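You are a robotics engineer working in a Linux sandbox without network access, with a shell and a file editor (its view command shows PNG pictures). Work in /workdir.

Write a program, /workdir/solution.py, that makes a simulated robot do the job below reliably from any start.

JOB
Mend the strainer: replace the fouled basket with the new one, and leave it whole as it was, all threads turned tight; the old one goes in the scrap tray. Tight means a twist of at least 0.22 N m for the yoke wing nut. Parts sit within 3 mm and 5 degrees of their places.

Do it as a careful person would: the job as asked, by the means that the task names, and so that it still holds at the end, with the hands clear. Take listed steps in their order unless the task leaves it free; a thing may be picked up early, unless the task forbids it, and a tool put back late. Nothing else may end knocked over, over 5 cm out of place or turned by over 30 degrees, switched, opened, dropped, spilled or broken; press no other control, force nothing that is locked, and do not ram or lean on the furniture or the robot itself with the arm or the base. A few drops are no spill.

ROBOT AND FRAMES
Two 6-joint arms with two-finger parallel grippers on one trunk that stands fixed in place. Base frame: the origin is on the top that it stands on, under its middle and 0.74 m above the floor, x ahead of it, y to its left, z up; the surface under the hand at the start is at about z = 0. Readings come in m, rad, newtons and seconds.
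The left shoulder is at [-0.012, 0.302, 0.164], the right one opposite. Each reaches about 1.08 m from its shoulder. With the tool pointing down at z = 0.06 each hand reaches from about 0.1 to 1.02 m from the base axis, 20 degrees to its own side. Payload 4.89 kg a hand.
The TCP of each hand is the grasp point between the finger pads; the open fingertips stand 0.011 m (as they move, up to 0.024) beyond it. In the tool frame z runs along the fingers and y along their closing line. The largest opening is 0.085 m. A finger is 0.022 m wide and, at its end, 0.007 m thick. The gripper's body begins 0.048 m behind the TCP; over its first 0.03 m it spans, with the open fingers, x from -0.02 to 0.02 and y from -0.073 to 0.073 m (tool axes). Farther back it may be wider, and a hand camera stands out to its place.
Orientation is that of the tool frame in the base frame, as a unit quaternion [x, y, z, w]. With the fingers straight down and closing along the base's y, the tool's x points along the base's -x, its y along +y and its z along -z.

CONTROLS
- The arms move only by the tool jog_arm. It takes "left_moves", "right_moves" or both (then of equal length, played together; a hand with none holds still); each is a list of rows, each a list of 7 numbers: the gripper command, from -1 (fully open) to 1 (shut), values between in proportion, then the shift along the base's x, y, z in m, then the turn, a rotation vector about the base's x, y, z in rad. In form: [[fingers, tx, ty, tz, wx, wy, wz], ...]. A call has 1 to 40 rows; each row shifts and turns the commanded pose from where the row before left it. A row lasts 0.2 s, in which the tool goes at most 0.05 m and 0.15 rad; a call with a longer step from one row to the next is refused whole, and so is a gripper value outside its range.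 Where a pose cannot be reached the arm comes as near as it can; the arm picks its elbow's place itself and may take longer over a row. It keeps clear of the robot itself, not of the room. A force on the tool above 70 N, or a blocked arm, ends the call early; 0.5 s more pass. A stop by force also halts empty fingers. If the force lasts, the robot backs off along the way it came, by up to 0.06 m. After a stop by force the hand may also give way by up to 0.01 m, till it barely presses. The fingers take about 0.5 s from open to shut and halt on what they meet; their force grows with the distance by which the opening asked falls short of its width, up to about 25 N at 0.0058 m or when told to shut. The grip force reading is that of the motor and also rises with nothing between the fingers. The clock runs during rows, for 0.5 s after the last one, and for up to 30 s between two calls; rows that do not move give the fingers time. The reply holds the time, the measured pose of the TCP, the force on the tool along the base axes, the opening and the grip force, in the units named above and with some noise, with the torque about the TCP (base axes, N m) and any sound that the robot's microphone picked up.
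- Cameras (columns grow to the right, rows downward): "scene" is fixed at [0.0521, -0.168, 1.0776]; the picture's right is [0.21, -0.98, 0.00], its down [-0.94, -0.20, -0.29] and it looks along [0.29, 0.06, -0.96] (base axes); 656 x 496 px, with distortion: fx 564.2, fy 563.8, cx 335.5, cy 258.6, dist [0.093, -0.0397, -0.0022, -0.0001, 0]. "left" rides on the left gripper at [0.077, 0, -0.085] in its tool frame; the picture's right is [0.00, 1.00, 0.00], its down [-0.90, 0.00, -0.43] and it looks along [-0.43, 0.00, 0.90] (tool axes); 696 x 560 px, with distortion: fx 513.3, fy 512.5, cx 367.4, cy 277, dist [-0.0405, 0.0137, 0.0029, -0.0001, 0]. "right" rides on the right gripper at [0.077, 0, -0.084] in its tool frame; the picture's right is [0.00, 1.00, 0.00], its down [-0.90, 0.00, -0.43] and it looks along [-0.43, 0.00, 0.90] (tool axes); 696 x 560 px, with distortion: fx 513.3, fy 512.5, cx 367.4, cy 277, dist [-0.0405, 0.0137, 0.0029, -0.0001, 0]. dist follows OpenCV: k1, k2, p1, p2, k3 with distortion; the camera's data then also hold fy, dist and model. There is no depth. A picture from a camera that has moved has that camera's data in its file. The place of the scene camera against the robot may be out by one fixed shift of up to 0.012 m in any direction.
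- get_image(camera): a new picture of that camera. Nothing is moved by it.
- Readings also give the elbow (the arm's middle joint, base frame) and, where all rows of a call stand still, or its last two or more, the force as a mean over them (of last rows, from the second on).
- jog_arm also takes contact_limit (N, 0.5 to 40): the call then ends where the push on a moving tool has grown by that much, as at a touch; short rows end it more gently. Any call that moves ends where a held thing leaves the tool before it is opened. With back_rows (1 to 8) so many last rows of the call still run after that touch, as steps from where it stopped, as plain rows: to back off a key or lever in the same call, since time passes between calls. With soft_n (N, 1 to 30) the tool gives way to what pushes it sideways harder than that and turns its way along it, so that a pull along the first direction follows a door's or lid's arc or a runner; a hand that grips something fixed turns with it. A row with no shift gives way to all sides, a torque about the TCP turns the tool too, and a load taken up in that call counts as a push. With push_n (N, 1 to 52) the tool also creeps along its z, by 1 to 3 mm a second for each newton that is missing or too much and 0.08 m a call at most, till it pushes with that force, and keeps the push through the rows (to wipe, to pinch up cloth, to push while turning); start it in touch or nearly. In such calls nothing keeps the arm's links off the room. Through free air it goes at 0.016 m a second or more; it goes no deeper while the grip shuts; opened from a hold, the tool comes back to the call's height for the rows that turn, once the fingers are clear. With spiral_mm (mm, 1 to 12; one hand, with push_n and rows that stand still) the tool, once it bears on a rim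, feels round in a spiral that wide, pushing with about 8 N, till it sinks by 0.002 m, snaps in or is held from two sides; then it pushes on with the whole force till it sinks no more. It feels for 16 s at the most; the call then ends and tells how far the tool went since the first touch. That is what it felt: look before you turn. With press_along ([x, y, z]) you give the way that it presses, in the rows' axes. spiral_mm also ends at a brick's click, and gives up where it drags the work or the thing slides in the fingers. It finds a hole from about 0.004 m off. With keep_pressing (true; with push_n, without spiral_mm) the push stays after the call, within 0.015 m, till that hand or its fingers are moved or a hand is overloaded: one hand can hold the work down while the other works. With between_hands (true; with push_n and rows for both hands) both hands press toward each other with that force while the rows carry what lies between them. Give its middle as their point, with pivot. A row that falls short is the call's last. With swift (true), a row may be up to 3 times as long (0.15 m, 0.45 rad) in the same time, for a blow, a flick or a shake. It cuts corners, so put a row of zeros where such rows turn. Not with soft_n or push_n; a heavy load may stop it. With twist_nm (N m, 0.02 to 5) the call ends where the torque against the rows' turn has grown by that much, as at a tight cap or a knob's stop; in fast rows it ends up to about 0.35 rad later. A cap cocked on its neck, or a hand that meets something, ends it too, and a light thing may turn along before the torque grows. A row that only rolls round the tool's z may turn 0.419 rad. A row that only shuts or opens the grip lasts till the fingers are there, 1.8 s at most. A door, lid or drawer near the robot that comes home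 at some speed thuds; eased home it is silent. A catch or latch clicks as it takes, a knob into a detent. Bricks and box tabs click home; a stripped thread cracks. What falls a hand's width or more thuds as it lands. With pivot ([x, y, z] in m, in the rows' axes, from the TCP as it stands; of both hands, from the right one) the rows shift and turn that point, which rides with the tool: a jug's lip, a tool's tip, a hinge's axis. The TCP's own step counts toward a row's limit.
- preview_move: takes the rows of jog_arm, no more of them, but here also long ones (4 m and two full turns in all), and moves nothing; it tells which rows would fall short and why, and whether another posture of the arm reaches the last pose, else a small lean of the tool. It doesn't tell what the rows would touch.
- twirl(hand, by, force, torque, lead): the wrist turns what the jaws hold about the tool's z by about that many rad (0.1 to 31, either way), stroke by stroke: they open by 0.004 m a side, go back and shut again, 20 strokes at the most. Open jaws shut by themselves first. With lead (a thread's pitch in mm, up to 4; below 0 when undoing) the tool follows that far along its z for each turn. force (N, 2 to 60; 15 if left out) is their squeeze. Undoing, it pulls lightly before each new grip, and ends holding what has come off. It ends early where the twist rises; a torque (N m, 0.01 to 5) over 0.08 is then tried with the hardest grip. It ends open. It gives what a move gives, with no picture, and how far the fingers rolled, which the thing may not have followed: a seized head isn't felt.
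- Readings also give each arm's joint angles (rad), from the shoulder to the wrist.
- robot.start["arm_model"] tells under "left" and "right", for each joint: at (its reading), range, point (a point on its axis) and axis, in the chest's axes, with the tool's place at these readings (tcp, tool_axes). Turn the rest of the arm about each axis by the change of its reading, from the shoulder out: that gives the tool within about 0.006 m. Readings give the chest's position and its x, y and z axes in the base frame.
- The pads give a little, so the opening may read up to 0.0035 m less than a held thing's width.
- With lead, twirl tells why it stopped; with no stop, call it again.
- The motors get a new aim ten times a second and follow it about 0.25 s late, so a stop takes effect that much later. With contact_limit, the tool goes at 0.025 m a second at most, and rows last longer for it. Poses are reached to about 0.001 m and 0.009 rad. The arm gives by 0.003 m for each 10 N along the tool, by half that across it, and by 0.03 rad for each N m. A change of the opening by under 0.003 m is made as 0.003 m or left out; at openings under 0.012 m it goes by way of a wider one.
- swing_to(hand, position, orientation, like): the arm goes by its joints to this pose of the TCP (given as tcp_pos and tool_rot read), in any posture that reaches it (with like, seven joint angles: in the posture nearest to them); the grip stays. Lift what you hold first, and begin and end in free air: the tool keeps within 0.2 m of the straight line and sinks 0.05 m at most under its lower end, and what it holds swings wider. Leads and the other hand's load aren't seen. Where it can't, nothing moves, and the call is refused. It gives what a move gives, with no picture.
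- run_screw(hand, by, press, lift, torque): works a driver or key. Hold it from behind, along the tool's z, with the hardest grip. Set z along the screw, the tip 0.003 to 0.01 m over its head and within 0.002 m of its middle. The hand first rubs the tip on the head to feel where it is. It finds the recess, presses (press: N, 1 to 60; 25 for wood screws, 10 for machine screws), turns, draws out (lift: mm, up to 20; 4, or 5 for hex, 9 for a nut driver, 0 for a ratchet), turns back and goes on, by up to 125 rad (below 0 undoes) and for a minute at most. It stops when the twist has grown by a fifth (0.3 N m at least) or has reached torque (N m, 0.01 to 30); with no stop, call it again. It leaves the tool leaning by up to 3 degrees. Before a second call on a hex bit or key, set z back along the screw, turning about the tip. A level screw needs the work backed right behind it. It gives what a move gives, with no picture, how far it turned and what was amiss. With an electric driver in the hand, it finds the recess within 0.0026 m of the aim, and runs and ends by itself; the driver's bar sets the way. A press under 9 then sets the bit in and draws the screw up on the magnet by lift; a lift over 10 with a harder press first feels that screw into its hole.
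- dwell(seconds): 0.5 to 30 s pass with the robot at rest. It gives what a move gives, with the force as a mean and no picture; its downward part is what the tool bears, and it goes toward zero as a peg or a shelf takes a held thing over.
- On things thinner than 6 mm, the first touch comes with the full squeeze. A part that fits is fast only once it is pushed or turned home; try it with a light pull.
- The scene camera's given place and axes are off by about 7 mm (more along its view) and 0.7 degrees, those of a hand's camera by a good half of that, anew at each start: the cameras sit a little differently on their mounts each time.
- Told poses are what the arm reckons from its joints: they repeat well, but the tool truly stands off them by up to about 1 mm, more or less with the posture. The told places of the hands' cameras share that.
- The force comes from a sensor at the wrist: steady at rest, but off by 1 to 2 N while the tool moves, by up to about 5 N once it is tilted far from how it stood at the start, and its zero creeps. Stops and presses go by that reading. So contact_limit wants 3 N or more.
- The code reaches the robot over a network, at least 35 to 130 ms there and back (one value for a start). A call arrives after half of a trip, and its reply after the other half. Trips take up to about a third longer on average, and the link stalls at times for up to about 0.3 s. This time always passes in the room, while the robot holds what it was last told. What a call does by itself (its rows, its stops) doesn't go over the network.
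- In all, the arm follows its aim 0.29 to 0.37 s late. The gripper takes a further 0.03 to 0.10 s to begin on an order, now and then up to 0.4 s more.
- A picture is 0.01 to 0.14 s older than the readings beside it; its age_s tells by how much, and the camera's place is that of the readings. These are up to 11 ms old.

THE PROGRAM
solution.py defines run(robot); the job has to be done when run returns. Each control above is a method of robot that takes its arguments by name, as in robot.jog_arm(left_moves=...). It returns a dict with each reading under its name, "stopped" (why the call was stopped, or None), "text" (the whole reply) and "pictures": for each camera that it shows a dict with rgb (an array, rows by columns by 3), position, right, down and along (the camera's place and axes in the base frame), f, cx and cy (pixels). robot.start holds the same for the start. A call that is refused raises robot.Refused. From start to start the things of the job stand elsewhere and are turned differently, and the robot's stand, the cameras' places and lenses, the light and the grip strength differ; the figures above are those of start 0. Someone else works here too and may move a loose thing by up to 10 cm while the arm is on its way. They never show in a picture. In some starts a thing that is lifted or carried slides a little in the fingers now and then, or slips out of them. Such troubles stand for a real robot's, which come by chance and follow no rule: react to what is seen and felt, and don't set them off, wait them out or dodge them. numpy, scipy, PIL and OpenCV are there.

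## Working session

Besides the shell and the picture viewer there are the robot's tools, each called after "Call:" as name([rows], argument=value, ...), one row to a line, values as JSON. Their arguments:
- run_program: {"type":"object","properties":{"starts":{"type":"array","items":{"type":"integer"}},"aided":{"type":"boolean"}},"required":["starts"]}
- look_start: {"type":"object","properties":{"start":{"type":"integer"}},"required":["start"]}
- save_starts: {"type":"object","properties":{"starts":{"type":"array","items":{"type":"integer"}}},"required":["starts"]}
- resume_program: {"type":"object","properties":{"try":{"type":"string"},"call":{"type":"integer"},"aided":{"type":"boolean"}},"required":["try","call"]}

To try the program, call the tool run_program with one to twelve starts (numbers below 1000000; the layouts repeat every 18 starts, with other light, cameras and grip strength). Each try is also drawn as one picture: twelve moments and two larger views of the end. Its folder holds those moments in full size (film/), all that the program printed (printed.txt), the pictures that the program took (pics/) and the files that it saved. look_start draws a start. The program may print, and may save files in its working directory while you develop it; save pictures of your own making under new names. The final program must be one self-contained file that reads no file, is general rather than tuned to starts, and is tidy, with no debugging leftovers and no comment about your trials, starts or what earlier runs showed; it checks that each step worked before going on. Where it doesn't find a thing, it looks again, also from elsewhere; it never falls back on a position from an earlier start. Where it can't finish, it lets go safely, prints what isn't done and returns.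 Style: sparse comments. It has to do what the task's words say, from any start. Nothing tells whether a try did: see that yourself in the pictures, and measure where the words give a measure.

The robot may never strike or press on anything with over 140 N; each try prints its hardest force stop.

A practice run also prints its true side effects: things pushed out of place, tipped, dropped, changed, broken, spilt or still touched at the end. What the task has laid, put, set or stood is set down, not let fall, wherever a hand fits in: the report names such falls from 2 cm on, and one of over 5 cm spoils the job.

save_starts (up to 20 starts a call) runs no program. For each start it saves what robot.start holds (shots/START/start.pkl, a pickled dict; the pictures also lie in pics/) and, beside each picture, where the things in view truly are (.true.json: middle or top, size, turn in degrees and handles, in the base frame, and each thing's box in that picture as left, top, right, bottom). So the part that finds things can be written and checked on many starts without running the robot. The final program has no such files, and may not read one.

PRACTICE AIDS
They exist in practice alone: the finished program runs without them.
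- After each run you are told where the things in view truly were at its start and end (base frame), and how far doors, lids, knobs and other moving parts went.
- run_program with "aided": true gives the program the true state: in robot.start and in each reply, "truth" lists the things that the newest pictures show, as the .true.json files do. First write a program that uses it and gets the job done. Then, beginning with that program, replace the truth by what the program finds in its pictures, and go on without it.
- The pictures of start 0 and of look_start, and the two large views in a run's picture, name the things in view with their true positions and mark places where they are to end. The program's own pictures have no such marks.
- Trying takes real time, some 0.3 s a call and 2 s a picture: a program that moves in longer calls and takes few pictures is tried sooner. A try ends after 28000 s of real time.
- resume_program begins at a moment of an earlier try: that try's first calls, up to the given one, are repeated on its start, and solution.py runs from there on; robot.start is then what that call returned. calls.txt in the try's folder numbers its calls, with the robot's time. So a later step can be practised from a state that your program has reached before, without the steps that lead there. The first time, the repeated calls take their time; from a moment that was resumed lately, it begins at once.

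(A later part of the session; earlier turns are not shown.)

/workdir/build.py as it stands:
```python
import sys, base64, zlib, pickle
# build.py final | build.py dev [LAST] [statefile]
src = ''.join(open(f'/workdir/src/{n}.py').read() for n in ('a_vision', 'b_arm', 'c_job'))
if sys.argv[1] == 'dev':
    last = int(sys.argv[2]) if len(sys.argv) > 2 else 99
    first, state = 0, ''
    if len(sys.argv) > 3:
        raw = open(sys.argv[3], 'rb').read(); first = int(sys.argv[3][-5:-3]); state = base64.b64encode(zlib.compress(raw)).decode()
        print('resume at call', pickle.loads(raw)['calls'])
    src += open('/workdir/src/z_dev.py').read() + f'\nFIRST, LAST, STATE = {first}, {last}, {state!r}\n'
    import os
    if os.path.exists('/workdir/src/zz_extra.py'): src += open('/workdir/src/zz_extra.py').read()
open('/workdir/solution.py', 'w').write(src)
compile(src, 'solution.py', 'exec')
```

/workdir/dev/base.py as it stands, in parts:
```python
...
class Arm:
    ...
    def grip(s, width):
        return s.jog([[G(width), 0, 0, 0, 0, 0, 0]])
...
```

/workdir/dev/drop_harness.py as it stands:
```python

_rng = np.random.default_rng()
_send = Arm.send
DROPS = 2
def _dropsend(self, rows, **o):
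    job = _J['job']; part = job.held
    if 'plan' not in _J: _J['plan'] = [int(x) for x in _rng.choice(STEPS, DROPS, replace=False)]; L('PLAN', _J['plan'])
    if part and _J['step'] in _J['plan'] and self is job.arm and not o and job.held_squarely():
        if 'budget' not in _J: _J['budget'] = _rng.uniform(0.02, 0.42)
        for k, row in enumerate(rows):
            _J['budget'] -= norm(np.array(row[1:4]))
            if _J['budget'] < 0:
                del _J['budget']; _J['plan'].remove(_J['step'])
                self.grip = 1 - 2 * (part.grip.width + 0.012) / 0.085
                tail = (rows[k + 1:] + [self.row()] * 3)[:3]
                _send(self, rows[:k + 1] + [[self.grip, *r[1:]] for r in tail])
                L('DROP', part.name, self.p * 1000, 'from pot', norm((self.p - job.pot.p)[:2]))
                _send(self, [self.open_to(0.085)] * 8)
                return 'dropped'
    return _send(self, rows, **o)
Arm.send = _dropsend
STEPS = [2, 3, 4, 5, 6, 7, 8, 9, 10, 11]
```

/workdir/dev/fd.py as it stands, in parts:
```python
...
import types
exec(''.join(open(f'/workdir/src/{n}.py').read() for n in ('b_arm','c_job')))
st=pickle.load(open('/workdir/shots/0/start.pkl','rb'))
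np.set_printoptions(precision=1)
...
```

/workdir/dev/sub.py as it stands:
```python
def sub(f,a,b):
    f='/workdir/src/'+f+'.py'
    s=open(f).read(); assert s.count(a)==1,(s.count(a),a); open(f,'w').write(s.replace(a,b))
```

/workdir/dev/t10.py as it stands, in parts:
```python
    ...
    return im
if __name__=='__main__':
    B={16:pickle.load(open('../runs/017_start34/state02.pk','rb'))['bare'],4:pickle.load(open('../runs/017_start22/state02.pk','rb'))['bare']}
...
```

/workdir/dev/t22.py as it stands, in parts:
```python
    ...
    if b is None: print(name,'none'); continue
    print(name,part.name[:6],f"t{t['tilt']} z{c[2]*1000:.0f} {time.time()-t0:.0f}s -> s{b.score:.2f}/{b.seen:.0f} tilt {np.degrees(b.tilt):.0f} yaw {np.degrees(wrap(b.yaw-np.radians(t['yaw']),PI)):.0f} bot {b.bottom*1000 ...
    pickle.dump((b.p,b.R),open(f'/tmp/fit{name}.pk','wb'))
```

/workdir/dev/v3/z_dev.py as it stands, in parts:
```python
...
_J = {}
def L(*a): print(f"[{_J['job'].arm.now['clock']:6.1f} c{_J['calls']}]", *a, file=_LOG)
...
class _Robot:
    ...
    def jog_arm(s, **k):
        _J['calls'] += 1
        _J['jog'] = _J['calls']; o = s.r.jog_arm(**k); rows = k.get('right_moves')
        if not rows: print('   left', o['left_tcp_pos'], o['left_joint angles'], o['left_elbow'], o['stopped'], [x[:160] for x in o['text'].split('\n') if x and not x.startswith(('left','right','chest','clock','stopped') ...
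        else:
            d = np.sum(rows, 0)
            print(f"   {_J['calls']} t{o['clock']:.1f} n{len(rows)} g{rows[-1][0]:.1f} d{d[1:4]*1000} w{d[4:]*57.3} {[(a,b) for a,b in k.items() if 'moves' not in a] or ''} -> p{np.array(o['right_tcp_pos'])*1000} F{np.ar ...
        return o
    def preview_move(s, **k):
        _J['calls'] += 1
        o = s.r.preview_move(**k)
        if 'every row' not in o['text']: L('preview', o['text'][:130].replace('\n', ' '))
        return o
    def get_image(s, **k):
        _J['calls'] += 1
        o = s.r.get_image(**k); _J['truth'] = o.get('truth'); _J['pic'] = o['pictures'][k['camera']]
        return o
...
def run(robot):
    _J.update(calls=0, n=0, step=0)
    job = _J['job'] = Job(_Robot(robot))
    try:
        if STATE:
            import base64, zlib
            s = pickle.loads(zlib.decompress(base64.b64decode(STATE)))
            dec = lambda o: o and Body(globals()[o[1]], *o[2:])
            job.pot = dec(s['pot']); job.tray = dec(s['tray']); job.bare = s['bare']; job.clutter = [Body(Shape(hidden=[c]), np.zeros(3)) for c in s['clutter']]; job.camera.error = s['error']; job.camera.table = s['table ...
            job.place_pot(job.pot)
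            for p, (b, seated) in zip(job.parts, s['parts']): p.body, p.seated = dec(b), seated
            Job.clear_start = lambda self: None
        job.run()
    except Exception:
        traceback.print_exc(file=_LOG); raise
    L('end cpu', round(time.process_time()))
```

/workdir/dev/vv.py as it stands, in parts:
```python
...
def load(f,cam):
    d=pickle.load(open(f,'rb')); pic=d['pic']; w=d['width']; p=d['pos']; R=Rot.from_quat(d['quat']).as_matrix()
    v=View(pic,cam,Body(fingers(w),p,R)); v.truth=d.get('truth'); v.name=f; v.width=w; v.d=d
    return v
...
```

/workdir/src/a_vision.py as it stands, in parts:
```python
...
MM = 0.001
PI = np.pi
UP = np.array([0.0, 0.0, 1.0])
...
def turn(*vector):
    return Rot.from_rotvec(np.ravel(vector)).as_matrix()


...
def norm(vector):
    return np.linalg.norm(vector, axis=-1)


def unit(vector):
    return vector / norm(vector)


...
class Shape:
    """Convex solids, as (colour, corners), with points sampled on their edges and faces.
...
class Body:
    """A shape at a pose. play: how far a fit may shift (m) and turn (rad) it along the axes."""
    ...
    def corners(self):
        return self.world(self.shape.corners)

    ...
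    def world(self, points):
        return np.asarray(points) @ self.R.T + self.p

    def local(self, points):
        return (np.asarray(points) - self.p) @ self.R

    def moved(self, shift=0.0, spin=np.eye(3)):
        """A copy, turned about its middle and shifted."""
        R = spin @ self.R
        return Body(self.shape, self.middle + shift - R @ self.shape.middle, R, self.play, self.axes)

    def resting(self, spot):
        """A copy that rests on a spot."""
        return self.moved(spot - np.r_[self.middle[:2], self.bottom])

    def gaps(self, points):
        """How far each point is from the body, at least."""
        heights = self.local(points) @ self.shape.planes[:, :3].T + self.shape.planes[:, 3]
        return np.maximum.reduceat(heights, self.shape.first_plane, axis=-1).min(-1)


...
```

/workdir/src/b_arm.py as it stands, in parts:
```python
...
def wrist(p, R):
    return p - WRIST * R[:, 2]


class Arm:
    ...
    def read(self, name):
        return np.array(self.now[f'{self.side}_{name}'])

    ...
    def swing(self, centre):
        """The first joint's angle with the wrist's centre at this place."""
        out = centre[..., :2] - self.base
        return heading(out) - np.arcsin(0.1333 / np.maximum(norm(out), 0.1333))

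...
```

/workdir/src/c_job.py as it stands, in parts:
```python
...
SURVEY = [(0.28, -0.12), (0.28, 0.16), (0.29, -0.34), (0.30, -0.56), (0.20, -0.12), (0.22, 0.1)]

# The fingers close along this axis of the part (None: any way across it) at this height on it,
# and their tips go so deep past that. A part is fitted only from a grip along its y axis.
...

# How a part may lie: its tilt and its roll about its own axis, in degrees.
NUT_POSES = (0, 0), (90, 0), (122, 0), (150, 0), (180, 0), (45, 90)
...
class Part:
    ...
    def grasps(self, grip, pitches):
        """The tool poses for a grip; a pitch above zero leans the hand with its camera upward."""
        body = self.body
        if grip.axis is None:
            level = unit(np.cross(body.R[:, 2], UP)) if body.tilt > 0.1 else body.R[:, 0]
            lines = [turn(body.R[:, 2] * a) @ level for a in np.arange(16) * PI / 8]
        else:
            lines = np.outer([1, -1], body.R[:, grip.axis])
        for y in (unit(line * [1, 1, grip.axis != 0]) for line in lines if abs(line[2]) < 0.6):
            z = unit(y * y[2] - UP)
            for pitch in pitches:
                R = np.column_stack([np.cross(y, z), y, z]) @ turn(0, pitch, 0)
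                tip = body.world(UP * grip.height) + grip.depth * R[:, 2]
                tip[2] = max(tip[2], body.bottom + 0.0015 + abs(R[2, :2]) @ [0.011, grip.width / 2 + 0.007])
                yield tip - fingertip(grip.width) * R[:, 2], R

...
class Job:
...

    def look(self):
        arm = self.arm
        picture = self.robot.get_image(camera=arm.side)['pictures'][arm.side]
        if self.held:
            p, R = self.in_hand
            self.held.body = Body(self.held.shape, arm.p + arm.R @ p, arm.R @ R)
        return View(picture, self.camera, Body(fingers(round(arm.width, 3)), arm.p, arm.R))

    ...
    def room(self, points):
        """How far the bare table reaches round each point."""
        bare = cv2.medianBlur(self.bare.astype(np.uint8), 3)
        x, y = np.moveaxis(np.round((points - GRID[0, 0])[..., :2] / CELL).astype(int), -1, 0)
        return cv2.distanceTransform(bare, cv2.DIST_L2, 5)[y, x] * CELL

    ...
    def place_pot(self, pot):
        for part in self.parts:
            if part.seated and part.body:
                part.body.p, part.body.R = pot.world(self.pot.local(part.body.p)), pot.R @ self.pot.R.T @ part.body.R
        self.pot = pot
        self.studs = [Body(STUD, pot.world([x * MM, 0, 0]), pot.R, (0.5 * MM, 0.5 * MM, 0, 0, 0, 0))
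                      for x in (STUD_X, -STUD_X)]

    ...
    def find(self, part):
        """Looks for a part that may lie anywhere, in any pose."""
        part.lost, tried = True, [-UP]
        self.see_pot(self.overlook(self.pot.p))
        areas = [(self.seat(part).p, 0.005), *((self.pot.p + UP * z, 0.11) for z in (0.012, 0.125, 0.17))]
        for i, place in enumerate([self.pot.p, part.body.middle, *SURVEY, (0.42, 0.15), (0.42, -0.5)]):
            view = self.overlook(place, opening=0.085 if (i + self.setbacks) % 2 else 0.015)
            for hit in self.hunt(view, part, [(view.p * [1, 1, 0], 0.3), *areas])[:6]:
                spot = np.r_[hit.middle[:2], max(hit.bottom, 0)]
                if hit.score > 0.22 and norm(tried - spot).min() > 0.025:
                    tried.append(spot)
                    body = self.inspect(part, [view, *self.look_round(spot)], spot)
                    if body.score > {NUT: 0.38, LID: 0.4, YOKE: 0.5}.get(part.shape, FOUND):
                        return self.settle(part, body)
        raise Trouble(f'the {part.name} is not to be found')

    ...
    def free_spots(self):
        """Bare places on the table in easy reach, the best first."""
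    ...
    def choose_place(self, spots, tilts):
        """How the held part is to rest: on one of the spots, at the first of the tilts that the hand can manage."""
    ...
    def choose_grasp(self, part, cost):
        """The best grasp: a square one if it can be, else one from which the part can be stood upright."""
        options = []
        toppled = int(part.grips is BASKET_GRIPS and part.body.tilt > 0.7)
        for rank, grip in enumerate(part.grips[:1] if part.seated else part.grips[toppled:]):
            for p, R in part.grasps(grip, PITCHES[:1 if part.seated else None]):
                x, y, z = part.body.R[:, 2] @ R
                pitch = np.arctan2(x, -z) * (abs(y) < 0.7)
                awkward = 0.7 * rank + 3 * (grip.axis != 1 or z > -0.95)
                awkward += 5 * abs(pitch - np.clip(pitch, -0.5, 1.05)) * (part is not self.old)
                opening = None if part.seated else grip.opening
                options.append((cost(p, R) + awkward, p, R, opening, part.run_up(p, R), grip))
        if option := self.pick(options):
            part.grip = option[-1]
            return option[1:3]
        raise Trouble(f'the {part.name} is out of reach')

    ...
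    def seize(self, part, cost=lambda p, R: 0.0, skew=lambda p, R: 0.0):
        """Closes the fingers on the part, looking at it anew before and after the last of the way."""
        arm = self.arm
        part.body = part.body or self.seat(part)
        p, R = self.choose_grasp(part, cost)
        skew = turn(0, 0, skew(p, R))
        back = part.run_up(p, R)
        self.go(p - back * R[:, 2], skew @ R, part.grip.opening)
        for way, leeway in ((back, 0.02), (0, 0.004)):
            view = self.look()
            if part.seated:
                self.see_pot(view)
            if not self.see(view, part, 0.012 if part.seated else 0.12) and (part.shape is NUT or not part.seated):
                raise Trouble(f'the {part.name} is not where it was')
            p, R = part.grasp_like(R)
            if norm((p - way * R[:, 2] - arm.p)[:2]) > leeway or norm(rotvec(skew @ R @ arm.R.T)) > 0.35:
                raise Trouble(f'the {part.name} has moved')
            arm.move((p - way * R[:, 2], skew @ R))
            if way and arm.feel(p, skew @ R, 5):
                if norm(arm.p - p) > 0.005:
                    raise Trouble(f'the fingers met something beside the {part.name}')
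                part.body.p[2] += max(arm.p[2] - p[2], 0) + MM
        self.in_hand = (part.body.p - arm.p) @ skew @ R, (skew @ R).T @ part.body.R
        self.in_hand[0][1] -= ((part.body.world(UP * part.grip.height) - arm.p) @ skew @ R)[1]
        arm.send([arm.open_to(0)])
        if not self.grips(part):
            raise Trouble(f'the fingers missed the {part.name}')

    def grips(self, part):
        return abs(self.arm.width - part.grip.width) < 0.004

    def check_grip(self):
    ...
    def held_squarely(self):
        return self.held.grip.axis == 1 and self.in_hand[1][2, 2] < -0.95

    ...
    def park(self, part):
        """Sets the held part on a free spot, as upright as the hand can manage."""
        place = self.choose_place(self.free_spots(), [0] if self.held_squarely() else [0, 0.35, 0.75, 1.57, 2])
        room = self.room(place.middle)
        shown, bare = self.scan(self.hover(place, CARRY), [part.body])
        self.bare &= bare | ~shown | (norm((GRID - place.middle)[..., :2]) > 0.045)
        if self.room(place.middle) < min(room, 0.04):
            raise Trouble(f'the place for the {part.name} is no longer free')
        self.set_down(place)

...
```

```bash
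cd /workdir; python3 - <<'E'
s=open('src/z_dev.py').read()
s=s.replace("    def preview_move(s, **k):","""    def swing_to(s, **k):
        _J['calls'] += 1
        try: o = s.r.swing_to(**k)
        except s.Refused as e: L('!! swing_to refused', str(e)[:200]); raise
        _J['jog'] = _J['calls']; L('SWING_TO', np.array(o['right_tcp_pos'])*1000, o['right_joint angles'], o['stopped']); return o
    def preview_move(s, **k):""")
s=s.replace("if x and not x.startswith(('left','right','chest','clock','stopped'))] or ''","if x and not x.startswith(('left','right_','right joints','chest','clock','stopped'))] or ''")
s=s.replace("            job.place_pot(job.pot)\n","            job.place_pot(job.pot); job.wall = min([b.corners[:, 0].min() + 0.26 for b in job.clutter], default=0.55)\n")
open('src/z_dev.py','w').write(s)
E
cat > dev/t26.py <<'E'
# offline grasp coverage for random dropped poses
from vv import *
import types
exec(''.join(open(f'/workdir/src/{n}.py').read() for n in ('b_arm','c_job')))
st=pickle.load(open('/workdir/shots/0/start.pkl','rb'))
np.set_printoptions(precision=0)
def job(f):
    s=pickle.load(open(f,'rb')); j=Job(types.SimpleNamespace(start=st)); dec=lambda o:o and Body(globals()[o[1]],*o[2:])
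    j.pot=dec(s['pot']); j.tray=dec(s['tray']); j.bare=s['bare']; j.clutter=[Body(Shape(hidden=[c]),np.zeros(3)) for c in s['clutter']]
    j.place_pot(j.pot); j.wall=min([b.corners[:,0].min()+0.26 for b in j.clutter],default=.55)
    for p,(b,se) in zip(j.parts,s['parts']): p.body,p.seated=dec(b),se
    j.arm.reaches=lambda p,R,b: norm(wrist(p,R)[:2]-j.arm.base)>0.2 and norm(wrist(p,R)[:2])>0.15 and j.arm.swing(wrist(p,R))<1.3
    return j
if __name__=='__main__':
  rng=np.random.default_rng(0)
  C={0:('state03',[(0,0),(90,0),(122,0),(180,0)]),2:('state05',[(0,0),(90,0)]),3:('state06',[(0,0),(128,0),(180,0)]),5:('state07',[(90,0)])}
  for k in map(int,sys.argv[1]):
    name,poses=C[k]
    for pose in poses:
        out=[];t0=time.time()
        for f in sorted(glob.glob(f'/workdir/runs/022_*/{name}.pk')):
            for _ in range(6):
                j=job(f); part=j.parts[k]; part.seated=False
                while True:
                    a=rng.uniform(0,2*PI); spot=j.pot.p+np.array([np.cos(a),np.sin(a),0])*rng.uniform(0.05,0.25)
                    b=Body(part.shape,np.zeros(3),turn(0,0,rng.uniform(0,7))@Rot.from_euler('XZ',pose,degrees=True).as_matrix()).resting(spot)
                    if (j.pot.gaps(np.c_[b.corners[:,:2],np.full(len(b.corners),MM)])<0).any(): b=b.moved(UP*0.012)
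                    part.lost=True
                    if j.gaps(b.world(part.shape.skin)).min()>-0.0005 and norm(spot[:2]-j.arm.base)>0.11 and spot[0]>0.03: break
                part.lost=False; part.body=b
                try:
                    p,R=j.choose_grasp(part,lambda p,R:0); r=f"g{part.grips.index(part.grip)}"
                    j.held=part; j.in_hand=((b.p-p)@R,R.T@b.R)
                    try:
                        pl=j.choose_place(j.free_spots(),[0] if j.held_squarely() else [0,0.35,0.75,1.57,2]); r+='S' if j.held_squarely() else f"t{np.degrees(pl.tilt):.0f}"
                    except Trouble: r+='NOPLACE'
                except Trouble: r=f"NONE{j.pot.local(b.middle)[:2]*1000}"
                out.append(r)
        print(part.name,pose,f'{time.time()-t0:.0f}s',len(out),{x:out.count(x) for x in sorted(set(out))},flush=True)
E
cd dev; (OMP_NUM_THREADS=1 timeout 560 python3 t26.py 02 > o0 2>&1 &  OMP_NUM_THREADS=1 timeout 560 python3 t26.py 35 > o1 2>&1; wait); cat o0 o1
```

```text
wing nut (0, 0) 43s 72 {'NONE[  19. -193.]': 1, 'NONE[ -4. 213.]': 1, 'NONE[ -90. -201.]': 1, 'NONE[ 44. -89.]': 1, 'NONE[ 66. -92.]': 1, 'NONE[ 73. -75.]': 1, 'NONE[ 98. 106.]': 1, 'NONE[-113.   34.]': 1, 'NONE[-54. -80.]': 1, 'NONE[101. 188.]': 1, 'NONE[128.  36.]': 1, 'NONE[147. -15.]': 1, 'NONE[231.  34.]': 1, 'NONE[67. -7.]': 1, 'g0S': 35, 'g0t0': 7, 'g1S': 2, 'g2t0': 14}
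wing nut (90, 0) 30s 72 {'NONE[  24. -193.]': 1, 'NONE[  25. -211.]': 1, 'NONE[  88. -100.]': 1, 'NONE[ 61. 206.]': 1, 'NONE[ 65. -80.]': 1, 'NONE[ 66. -95.]': 1, 'NONE[ 84. -54.]': 1, 'NONE[ 91. -40.]': 1, 'NONE[-102.   40.]': 1, 'NONE[-126. -174.]': 1, 'NONE[-128.  147.]': 1, 'NONE[-159.  -83.]': 1, 'NONE[-174. -149.]': 1, 'NONE[-180.   59.]': 1, 'NONE[-26.  91.]': 1, 'NONE[-50.  73.]': 1, 'NONE[-66.   4.]': 1, 'NONE[-72. -44.]': 1, 'NONE[-8. 90.]': 1, 'NONE[-96.  11.]': 1, 'NONE[112.  -3.]': 1, 'NONE[112. 124.]': 1, 'NONE[124.  63.]': 1, 'NONE[138.  -9.]': 1, 'NONE[144. -85.]': 1, 'NONE[145. -23.]': 1, 'NONE[168.  12.]': 1, 'NONE[200.  -3.]': 1, 'NONE[211.  45.]': 1, 'NONE[38. 73.]': 1, 'NONE[64.  9.]': 1, 'NONE[75. 50.]': 1, 'g2t0': 24, 'g2t20': 4, 'g2t43': 10, 'g2t90': 2}
wing nut (122, 0) 43s 72 {'NONE[  41. -175.]': 1, 'NONE[  9. 194.]': 1, 'NONE[ -32. -111.]': 1, 'NONE[ -8. -89.]': 1, 'NONE[ 11. -67.]': 1, 'NONE[ 5. 76.]': 1, 'NONE[ 56. 112.]': 1, 'NONE[ 58. -35.]': 1, 'NONE[ 67. -49.]': 1, 'NONE[ 72. -11.]': 1, 'NONE[ 74. -80.]': 1, 'NONE[-108.   94.]': 1, 'NONE[-110.  147.]': 1, 'NONE[-117.   65.]': 1, 'NONE[-133.   54.]': 1, 'NONE[-137.  -59.]': 1, 'NONE[-169.  118.]': 1, 'NONE[-2. 85.]': 1, 'NONE[-200.   41.]': 1, 'NONE[-55. -49.]': 1, 'NONE[-58.  49.]': 1, 'NONE[-63. -67.]': 1, 'NONE[-83. 107.]': 1, 'NONE[-88.  -1.]': 1, 'NONE[-92. -41.]': 1, 'NONE[110. 188.]': 1, 'NONE[31. 99.]': 1, 'NONE[60. 78.]': 1, 'NONE[71. 31.]': 1, 'NONE[86. 41.]': 1, 'g2t20': 9, 'g2t43': 19, 'g2t90': 14}
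wing nut (180, 0) 75s 72 {'NONE[ -0. -56.]': 1, 'NONE[ -4. -69.]': 1, 'NONE[ 50. -62.]': 1, 'NONE[ 70. 144.]': 1, 'NONE[ 98. -15.]': 1, 'NONE[-117.   38.]': 1, 'NONE[-156.   -7.]': 1, 'NONE[-37. -82.]': 1, 'NONE[-61. 126.]': 1, 'NONE[-65.   6.]': 1, 'NONE[-77. -20.]': 1, 'NONE[102.  40.]': 1, 'NONE[123.  51.]': 1, 'NONE[50. 15.]': 1, 'g0t115': 6, 'g0t90': 32, 'g1t115': 1, 'g1t90': 4, 'g2NOPLACE': 4, 'g2t115': 7, 'g2t90': 4}
yoke (0, 0) 30s 60 {'NONE[  5. 153.]': 1, 'NONE[ -4. -66.]': 1, 'NONE[ -55. -143.]': 1, 'NONE[ -76. -135.]': 1, 'NONE[ 151. -172.]': 1, 'NONE[ 34. 113.]': 1, 'NONE[ 35. -75.]': 1, 'NONE[ 64. -16.]': 1, 'NONE[ 8. 97.]': 1, 'NONE[ 90. 154.]': 1, 'NONE[ 97. -20.]': 1, 'NONE[-102.    4.]': 1, 'NONE[-135.  -38.]': 1, 'NONE[-139.   71.]': 1, 'NONE[-164. -118.]': 1, 'NONE[-170.  -19.]': 1, 'NONE[-181.  -57.]': 1, 'NONE[-32. -89.]': 1, 'NONE[-48.  75.]': 1, 'NONE[-58.  84.]': 1, 'NONE[-75. 126.]': 1, 'NONE[-85. -80.]': 1, 'NONE[-90.  14.]': 1, 'NONE[-99. -63.]': 1, 'NONE[119. 149.]': 1, 'NONE[135. 162.]': 1, 'NONE[74.  9.]': 1, 'g0S': 22, 'g0t0': 9, 'g1S': 1, 'g1t0': 1}
yoke (90, 0) 56s 60 {'NONE[  24. -197.]': 1, 'NONE[  54. -155.]': 1, 'NONE[ -88. -108.]': 1, 'NONE[ -91. -223.]': 1, 'NONE[ 23. 101.]': 1, 'NONE[ 34. -61.]': 1, 'NONE[ 41. 159.]': 1, 'NONE[ 91. -82.]': 1, 'NONE[-0. 64.]': 1, 'NONE[-124.  -23.]': 1, 'NONE[-140. -107.]': 1, 'NONE[-157. -165.]': 1, 'NONE[-23.  75.]': 1, 'NONE[-27.  67.]': 1, 'NONE[-41. 112.]': 1, 'NONE[-78. -38.]': 1, 'NONE[107. 195.]': 1, 'NONE[118. -36.]': 1, 'NONE[130.  69.]': 1, 'NONE[166. 116.]': 1, 'NONE[83. 23.]': 1, 'g2t43': 39}
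lid (0, 0) 63s 60 {'NONE[   1. -161.]': 1, 'NONE[ -30. -134.]': 1, 'NONE[ -4. 213.]': 1, 'NONE[ -78. -222.]': 1, 'NONE[ 96. -51.]': 1, 'NONE[-122.  -52.]': 1, 'NONE[-80. -93.]': 1, 'NONE[101. 188.]': 1, 'g0S': 35, 'g0t0': 4, 'g1t0': 10, 'g2t0': 3}
lid (128, 0) 77s 60 {'NONE[  73. -149.]': 1, 'NONE[ -28. -134.]': 1, 'NONE[ 138. -137.]': 1, 'NONE[ 87. -83.]': 1, 'NONE[-146.   16.]': 1, 'NONE[-60. 148.]': 1, 'NONE[-68. 193.]': 1, 'NONE[173. 150.]': 1, 'g1t20': 9, 'g1t43': 1, 'g2t20': 11, 'g2t43': 8, 'g2t90': 2, 'g3t90': 21}
lid (180, 0) 108s 60 {'NONE[ -2. 124.]': 1, 'NONE[ 80. 103.]': 1, 'NONE[64. 70.]': 1, 'g3t115': 6, 'g3t90': 51}
new basket (90, 0) 74s 54 {'NONE[-30. 164.]': 1, 'NONE[-37. -62.]': 1, 'g1t0': 30, 'g1t20': 5, 'g1t43': 2, 'g2t0': 3, 'g2t20': 4, 'g3t0': 1, 'g3t20': 4, 'g3t43': 1, 'g3t90': 2}
```

```bash
cd /workdir/dev; grep -A1 ">> lift yoke\|>> lift new\|>> lift lid" ../runs/025_start91/log.txt | grep -o "lift.*\|F\[[^]]*\]" | head; grep -B2 ">> lift yoke" ../runs/025_start91/log.txt | grep -o "F\[[^]]*\]"; cat > /tmp/e.py <<'E'
from sub import sub
s=open('/workdir/src/c_job.py').read()
a=s.index('# The fingers close along'); b=s.index('# How a part may lie')
sub('c_job', s[a:b], '''# The fingers close on a point of the part along one of its axes, and their tips go so deep past that point.
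# ROUND: along any line across its z axis. ROUGH: along any level line, just to move it to where there is room.
# A part is fitted only from a grip along its y axis.
ROUND, ROUGH = 3, 4
Grip = namedtuple('Grip', 'axis point depth width opening')
NUT_GRIPS = (Grip(1, (0, 0, 0.006), 0.004, 0.018, 0.056), Grip(1, (0, 0, 0.006), 0.004, 0.018, 0.028),
             Grip(0, (0, 0, 0.017), 0.008, 0.042, 0.056),
             *(Grip(ROUGH, (0, 0, 0.009), 0.007, 0.012, opening) for opening in (0.056, 0.036)))
YOKE_GRIPS = (Grip(1, (0, 0, 0.006), 0.004, 0.022, 0.045), Grip(2, (0, 0, 0.006), -0.002, 0.012, 0.024),
              *(Grip(ROUGH, (x, 0, 0.006), 0.004, 0.012, 0.045) for x in (0, 0.03, -0.03, 0.058, -0.058)))
LID_GRIPS = (Grip(1, (0, 0, 0.03), 0.01, 0.048, 0.07), Grip(ROUND, (0, 0, 0.03), 0.01, 0.048, 0.07),
             Grip(ROUND, (0, 0, 0.04), 0.008, 0.048, 0.066), Grip(ROUND, (0, 0, 0.003), 0.001, 0.061, 0.08))
BASKET_GRIPS = (Grip(1, (0, 0, 0.109), 0.01, 0.008, 0.03), Grip(ROUND, (0, 0, 0.07), 0.008, 0.057, 0.08),
                *(Grip(ROUND, (0, 0, z), 0.008, 0.057, 0.072) for z in (0.045, 0.02)))

''')
sub('c_job', '''        if grip.axis is None:
            level = unit(np.cross(body.R[:, 2], UP)) if body.tilt > 0.1 else body.R[:, 0]
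            lines = [turn(body.R[:, 2] * a) @ level for a in np.arange(16) * PI / 8]
        else:
            lines = np.outer([1, -1], body.R[:, grip.axis])
''', '''        if grip.axis < ROUND:
            lines = np.outer([1, -1], body.R[:, grip.axis])
        else:
            level = unit(np.cross(body.R[:, 2], UP) if body.tilt > 0.1 else body.R[:, 0] * [1, 1, 0])
            lines = [turn((UP if grip.axis == ROUGH else body.R[:, 2]) * a) @ level for a in np.arange(16) * PI / 8]
''')
sub('c_job', "tip = body.world(UP * grip.height) +", "tip = body.world(grip.point) +")
sub('c_job', "((part.body.world(UP * part.grip.height) - arm.p)", "((part.body.world(part.grip.point) - arm.p)")
sub('c_job', "        return abs(self.arm.width - part.grip.width) < 0.004\n", "        return self.arm.width > 0.003 if part.grip.axis == ROUGH else abs(self.arm.width - part.grip.width) < 0.004\n")
sub('c_job', '''                pitch = np.arctan2(x, -z) * (abs(y) < 0.7)
                awkward = 0.7 * rank + 3 * (grip.axis != 1 or z > -0.95)
''', '''                pitch = np.arctan2(x, -z) * (abs(y) < 0.7 and grip.axis != ROUGH)
                awkward = 0.7 * rank + 3 * (grip.axis != 1 or z > -0.95) + 8 * (grip.axis == ROUGH)
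''')
sub('c_job', '''        place = self.choose_place(self.free_spots(), [0] if self.held_squarely() else [0, 0.35, 0.75, 1.57, 2])
''', '''        tilts = [0] if self.held_squarely() else [PI] if part.grip.axis == ROUGH else [0, 0.35, 0.75, 1.57, 2, PI]
        place = self.choose_place(self.free_spots(), tilts)
''')
E
PYTHONPATH=. python3 /tmp/e.py; sed -i 's/\[0\] if j.held_squarely() else \[0,0.35,0.75,1.57,2\]/[0] if j.held_squarely() else [PI] if part.grip.axis==ROUGH else [0,0.35,0.75,1.57,2,PI]/' t26.py;  (OMP_NUM_THREADS=1 timeout 570 python3 t26.py 0 > o0 2>&1 &  OMP_NUM_THREADS=1 timeout 570 python3 t26.py 2 > o1 2>&1; wait); cat o0 o1
```

```text
lift yoke
F[ 0.  -0.6 -3.3]
lift lid
F[ 0.   0.1 -4.9]
lift new basket
F[-0.2 -0.2 -1.8]
lift lid
F[-0.1 -0.7 -4.3]
lift lid
F[-0.4  1.6  2.1]
F[-0.2  0.2  0.2]
F[-0.9 -0.5  2. ]
F[-0.5 -0.4  0.4]
F[-0.8 -0.2  1.4]
wing nut (0, 0) 74s 72 {'NONE[ -4. 213.]': 1, 'NONE[ -90. -201.]': 1, 'NONE[ 66. -92.]': 1, 'NONE[ 73. -75.]': 1, 'NONE[-113.   34.]': 1, 'NONE[101. 188.]': 1, 'NONE[67. -7.]': 1, 'g0S': 35, 'g0t0': 7, 'g1S': 2, 'g2t0': 14, 'g3t0': 3, 'g3t14': 1, 'g3t29': 3}
wing nut (90, 0) 66s 72 {'NONE[ 84. -54.]': 1, 'NONE[-126. -174.]': 1, 'NONE[-128.  147.]': 1, 'NONE[-66.   4.]': 1, 'NONE[112. 124.]': 1, 'NONE[145. -23.]': 1, 'g2t0': 24, 'g2t20': 4, 'g2t43': 9, 'g2t90': 1, 'g3t100': 2, 'g3t101': 1, 'g3t104': 3, 'g3t110': 2, 'g3t116': 2, 'g3t128': 1, 'g3t143': 1, 'g3t70': 1, 'g3t74': 2, 'g3t79': 2, 'g3t90': 9, 'g3t95': 2}
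wing nut (122, 0) 64s 72 {'NONE[  9. 194.]': 1, 'NONE[ -32. -111.]': 1, 'NONE[ -8. -89.]': 1, 'NONE[ 5. 76.]': 1, 'NONE[-110.  147.]': 1, 'NONE[-137.  -59.]': 1, 'NONE[-2. 85.]': 1, 'NONE[-63. -67.]': 1, 'NONE[-83. 107.]': 1, 'NONE[-88.  -1.]': 1, 'NONE[-92. -41.]': 1, 'NONE[31. 99.]': 1, 'NONE[60. 78.]': 1, 'g2t20': 9, 'g2t43': 18, 'g2t90': 3, 'g3t108': 1, 'g3t109': 1, 'g3t111': 2, 'g3t112': 1, 'g3t116': 3, 'g3t118': 1, 'g3t121': 2, 'g3t122': 1, 'g3t126': 1, 'g3t131': 2, 'g3t136': 3, 'g3t147': 1, 'g3t151': 3, 'g3t159': 1, 'g3t75': 1, 'g3t87': 2, 'g3t89': 1, 'g3t95': 2}
wing nut (180, 0) 70s 72 {'NONE[ 70. 144.]': 1, 'NONE[ 98. -15.]': 1, 'NONE[-117.   38.]': 1, 'NONE[-156.   -7.]': 1, 'NONE[-37. -82.]': 1, 'NONE[-61. 126.]': 1, 'NONE[-65.   6.]': 1, 'NONE[-77. -20.]': 1, 'NONE[50. 15.]': 1, 'g0t115': 1, 'g0t90': 24, 'g1t90': 1, 'g2t90': 1, 'g3t120': 2, 'g3t134': 3, 'g3t151': 3, 'g3t166': 19, 'g3t180': 9}
yoke (0, 0) 86s 60 {'NONE[ -4. 213.]': 1, 'NONE[-118.  141.]': 1, 'NONE[101. 188.]': 1, 'g0S': 32, 'g0t0': 5, 'g2t29': 1, 'g3t0': 1, 'g3t14': 1, 'g3t29': 2, 'g4t14': 1, 'g4t29': 2, 'g5t0': 2, 'g5t14': 2, 'g5t29': 5, 'g5t46': 1, 'g6t0': 1, 'g6t29': 1}
yoke (90, 0) 102s 60 {'NONE[-166.   87.]': 1, 'NONE[-83. -33.]': 1, 'NONE[120. -48.]': 1, 'g1t43': 40, 'g2t101': 1, 'g2t80': 1, 'g3t80': 1, 'g5t60': 1, 'g5t85': 1, 'g5t90': 2, 'g5t95': 1, 'g6t100': 2, 'g6t120': 2, 'g6t60': 1, 'g6t70': 1, 'g6t90': 3}
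```

```bash
cd /workdir/dev; cat > /tmp/e.py <<'E'
from sub import sub
sub('c_job', "+ 8 * (grip.axis == ROUGH)", "+ 20 * (grip.axis == ROUGH)")
sub('c_job', '''    def look(self):
        arm = self.arm
        picture = self.robot.get_image(camera=arm.side)['pictures'][arm.side]
        if self.held:
            p, R = self.in_hand
            self.held.body = Body(self.held.shape, arm.p + arm.R @ p, arm.R @ R)
        return''', '''    def follow_hand(self):
        if self.held:
            p, R = self.in_hand
            self.held.body = Body(self.held.shape, self.arm.p + self.arm.R @ p, self.arm.R @ R)

    def look(self):
        arm = self.arm
        picture = self.robot.get_image(camera=arm.side)['pictures'][arm.side]
        self.follow_hand()
        return''')
sub('c_job', '''        arm = self.arm
        if self.held and not self.grips(self.held):
''', '''        arm = self.arm
        self.follow_hand()
        if self.held and not self.grips(self.held):
''')
sub('c_job', "enumerate([self.pot.p, part.body.middle, *SURVEY,", "enumerate([part.body.middle, self.pot.p, *SURVEY,")
E
PYTHONPATH=. python3 /tmp/e.py; sed 's/^DROPS = 2/DROPS = 4/' drop_harness.py > ../src/zz_extra.py; cd ..; python3 build.py dev
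```

```text
(no output)
```

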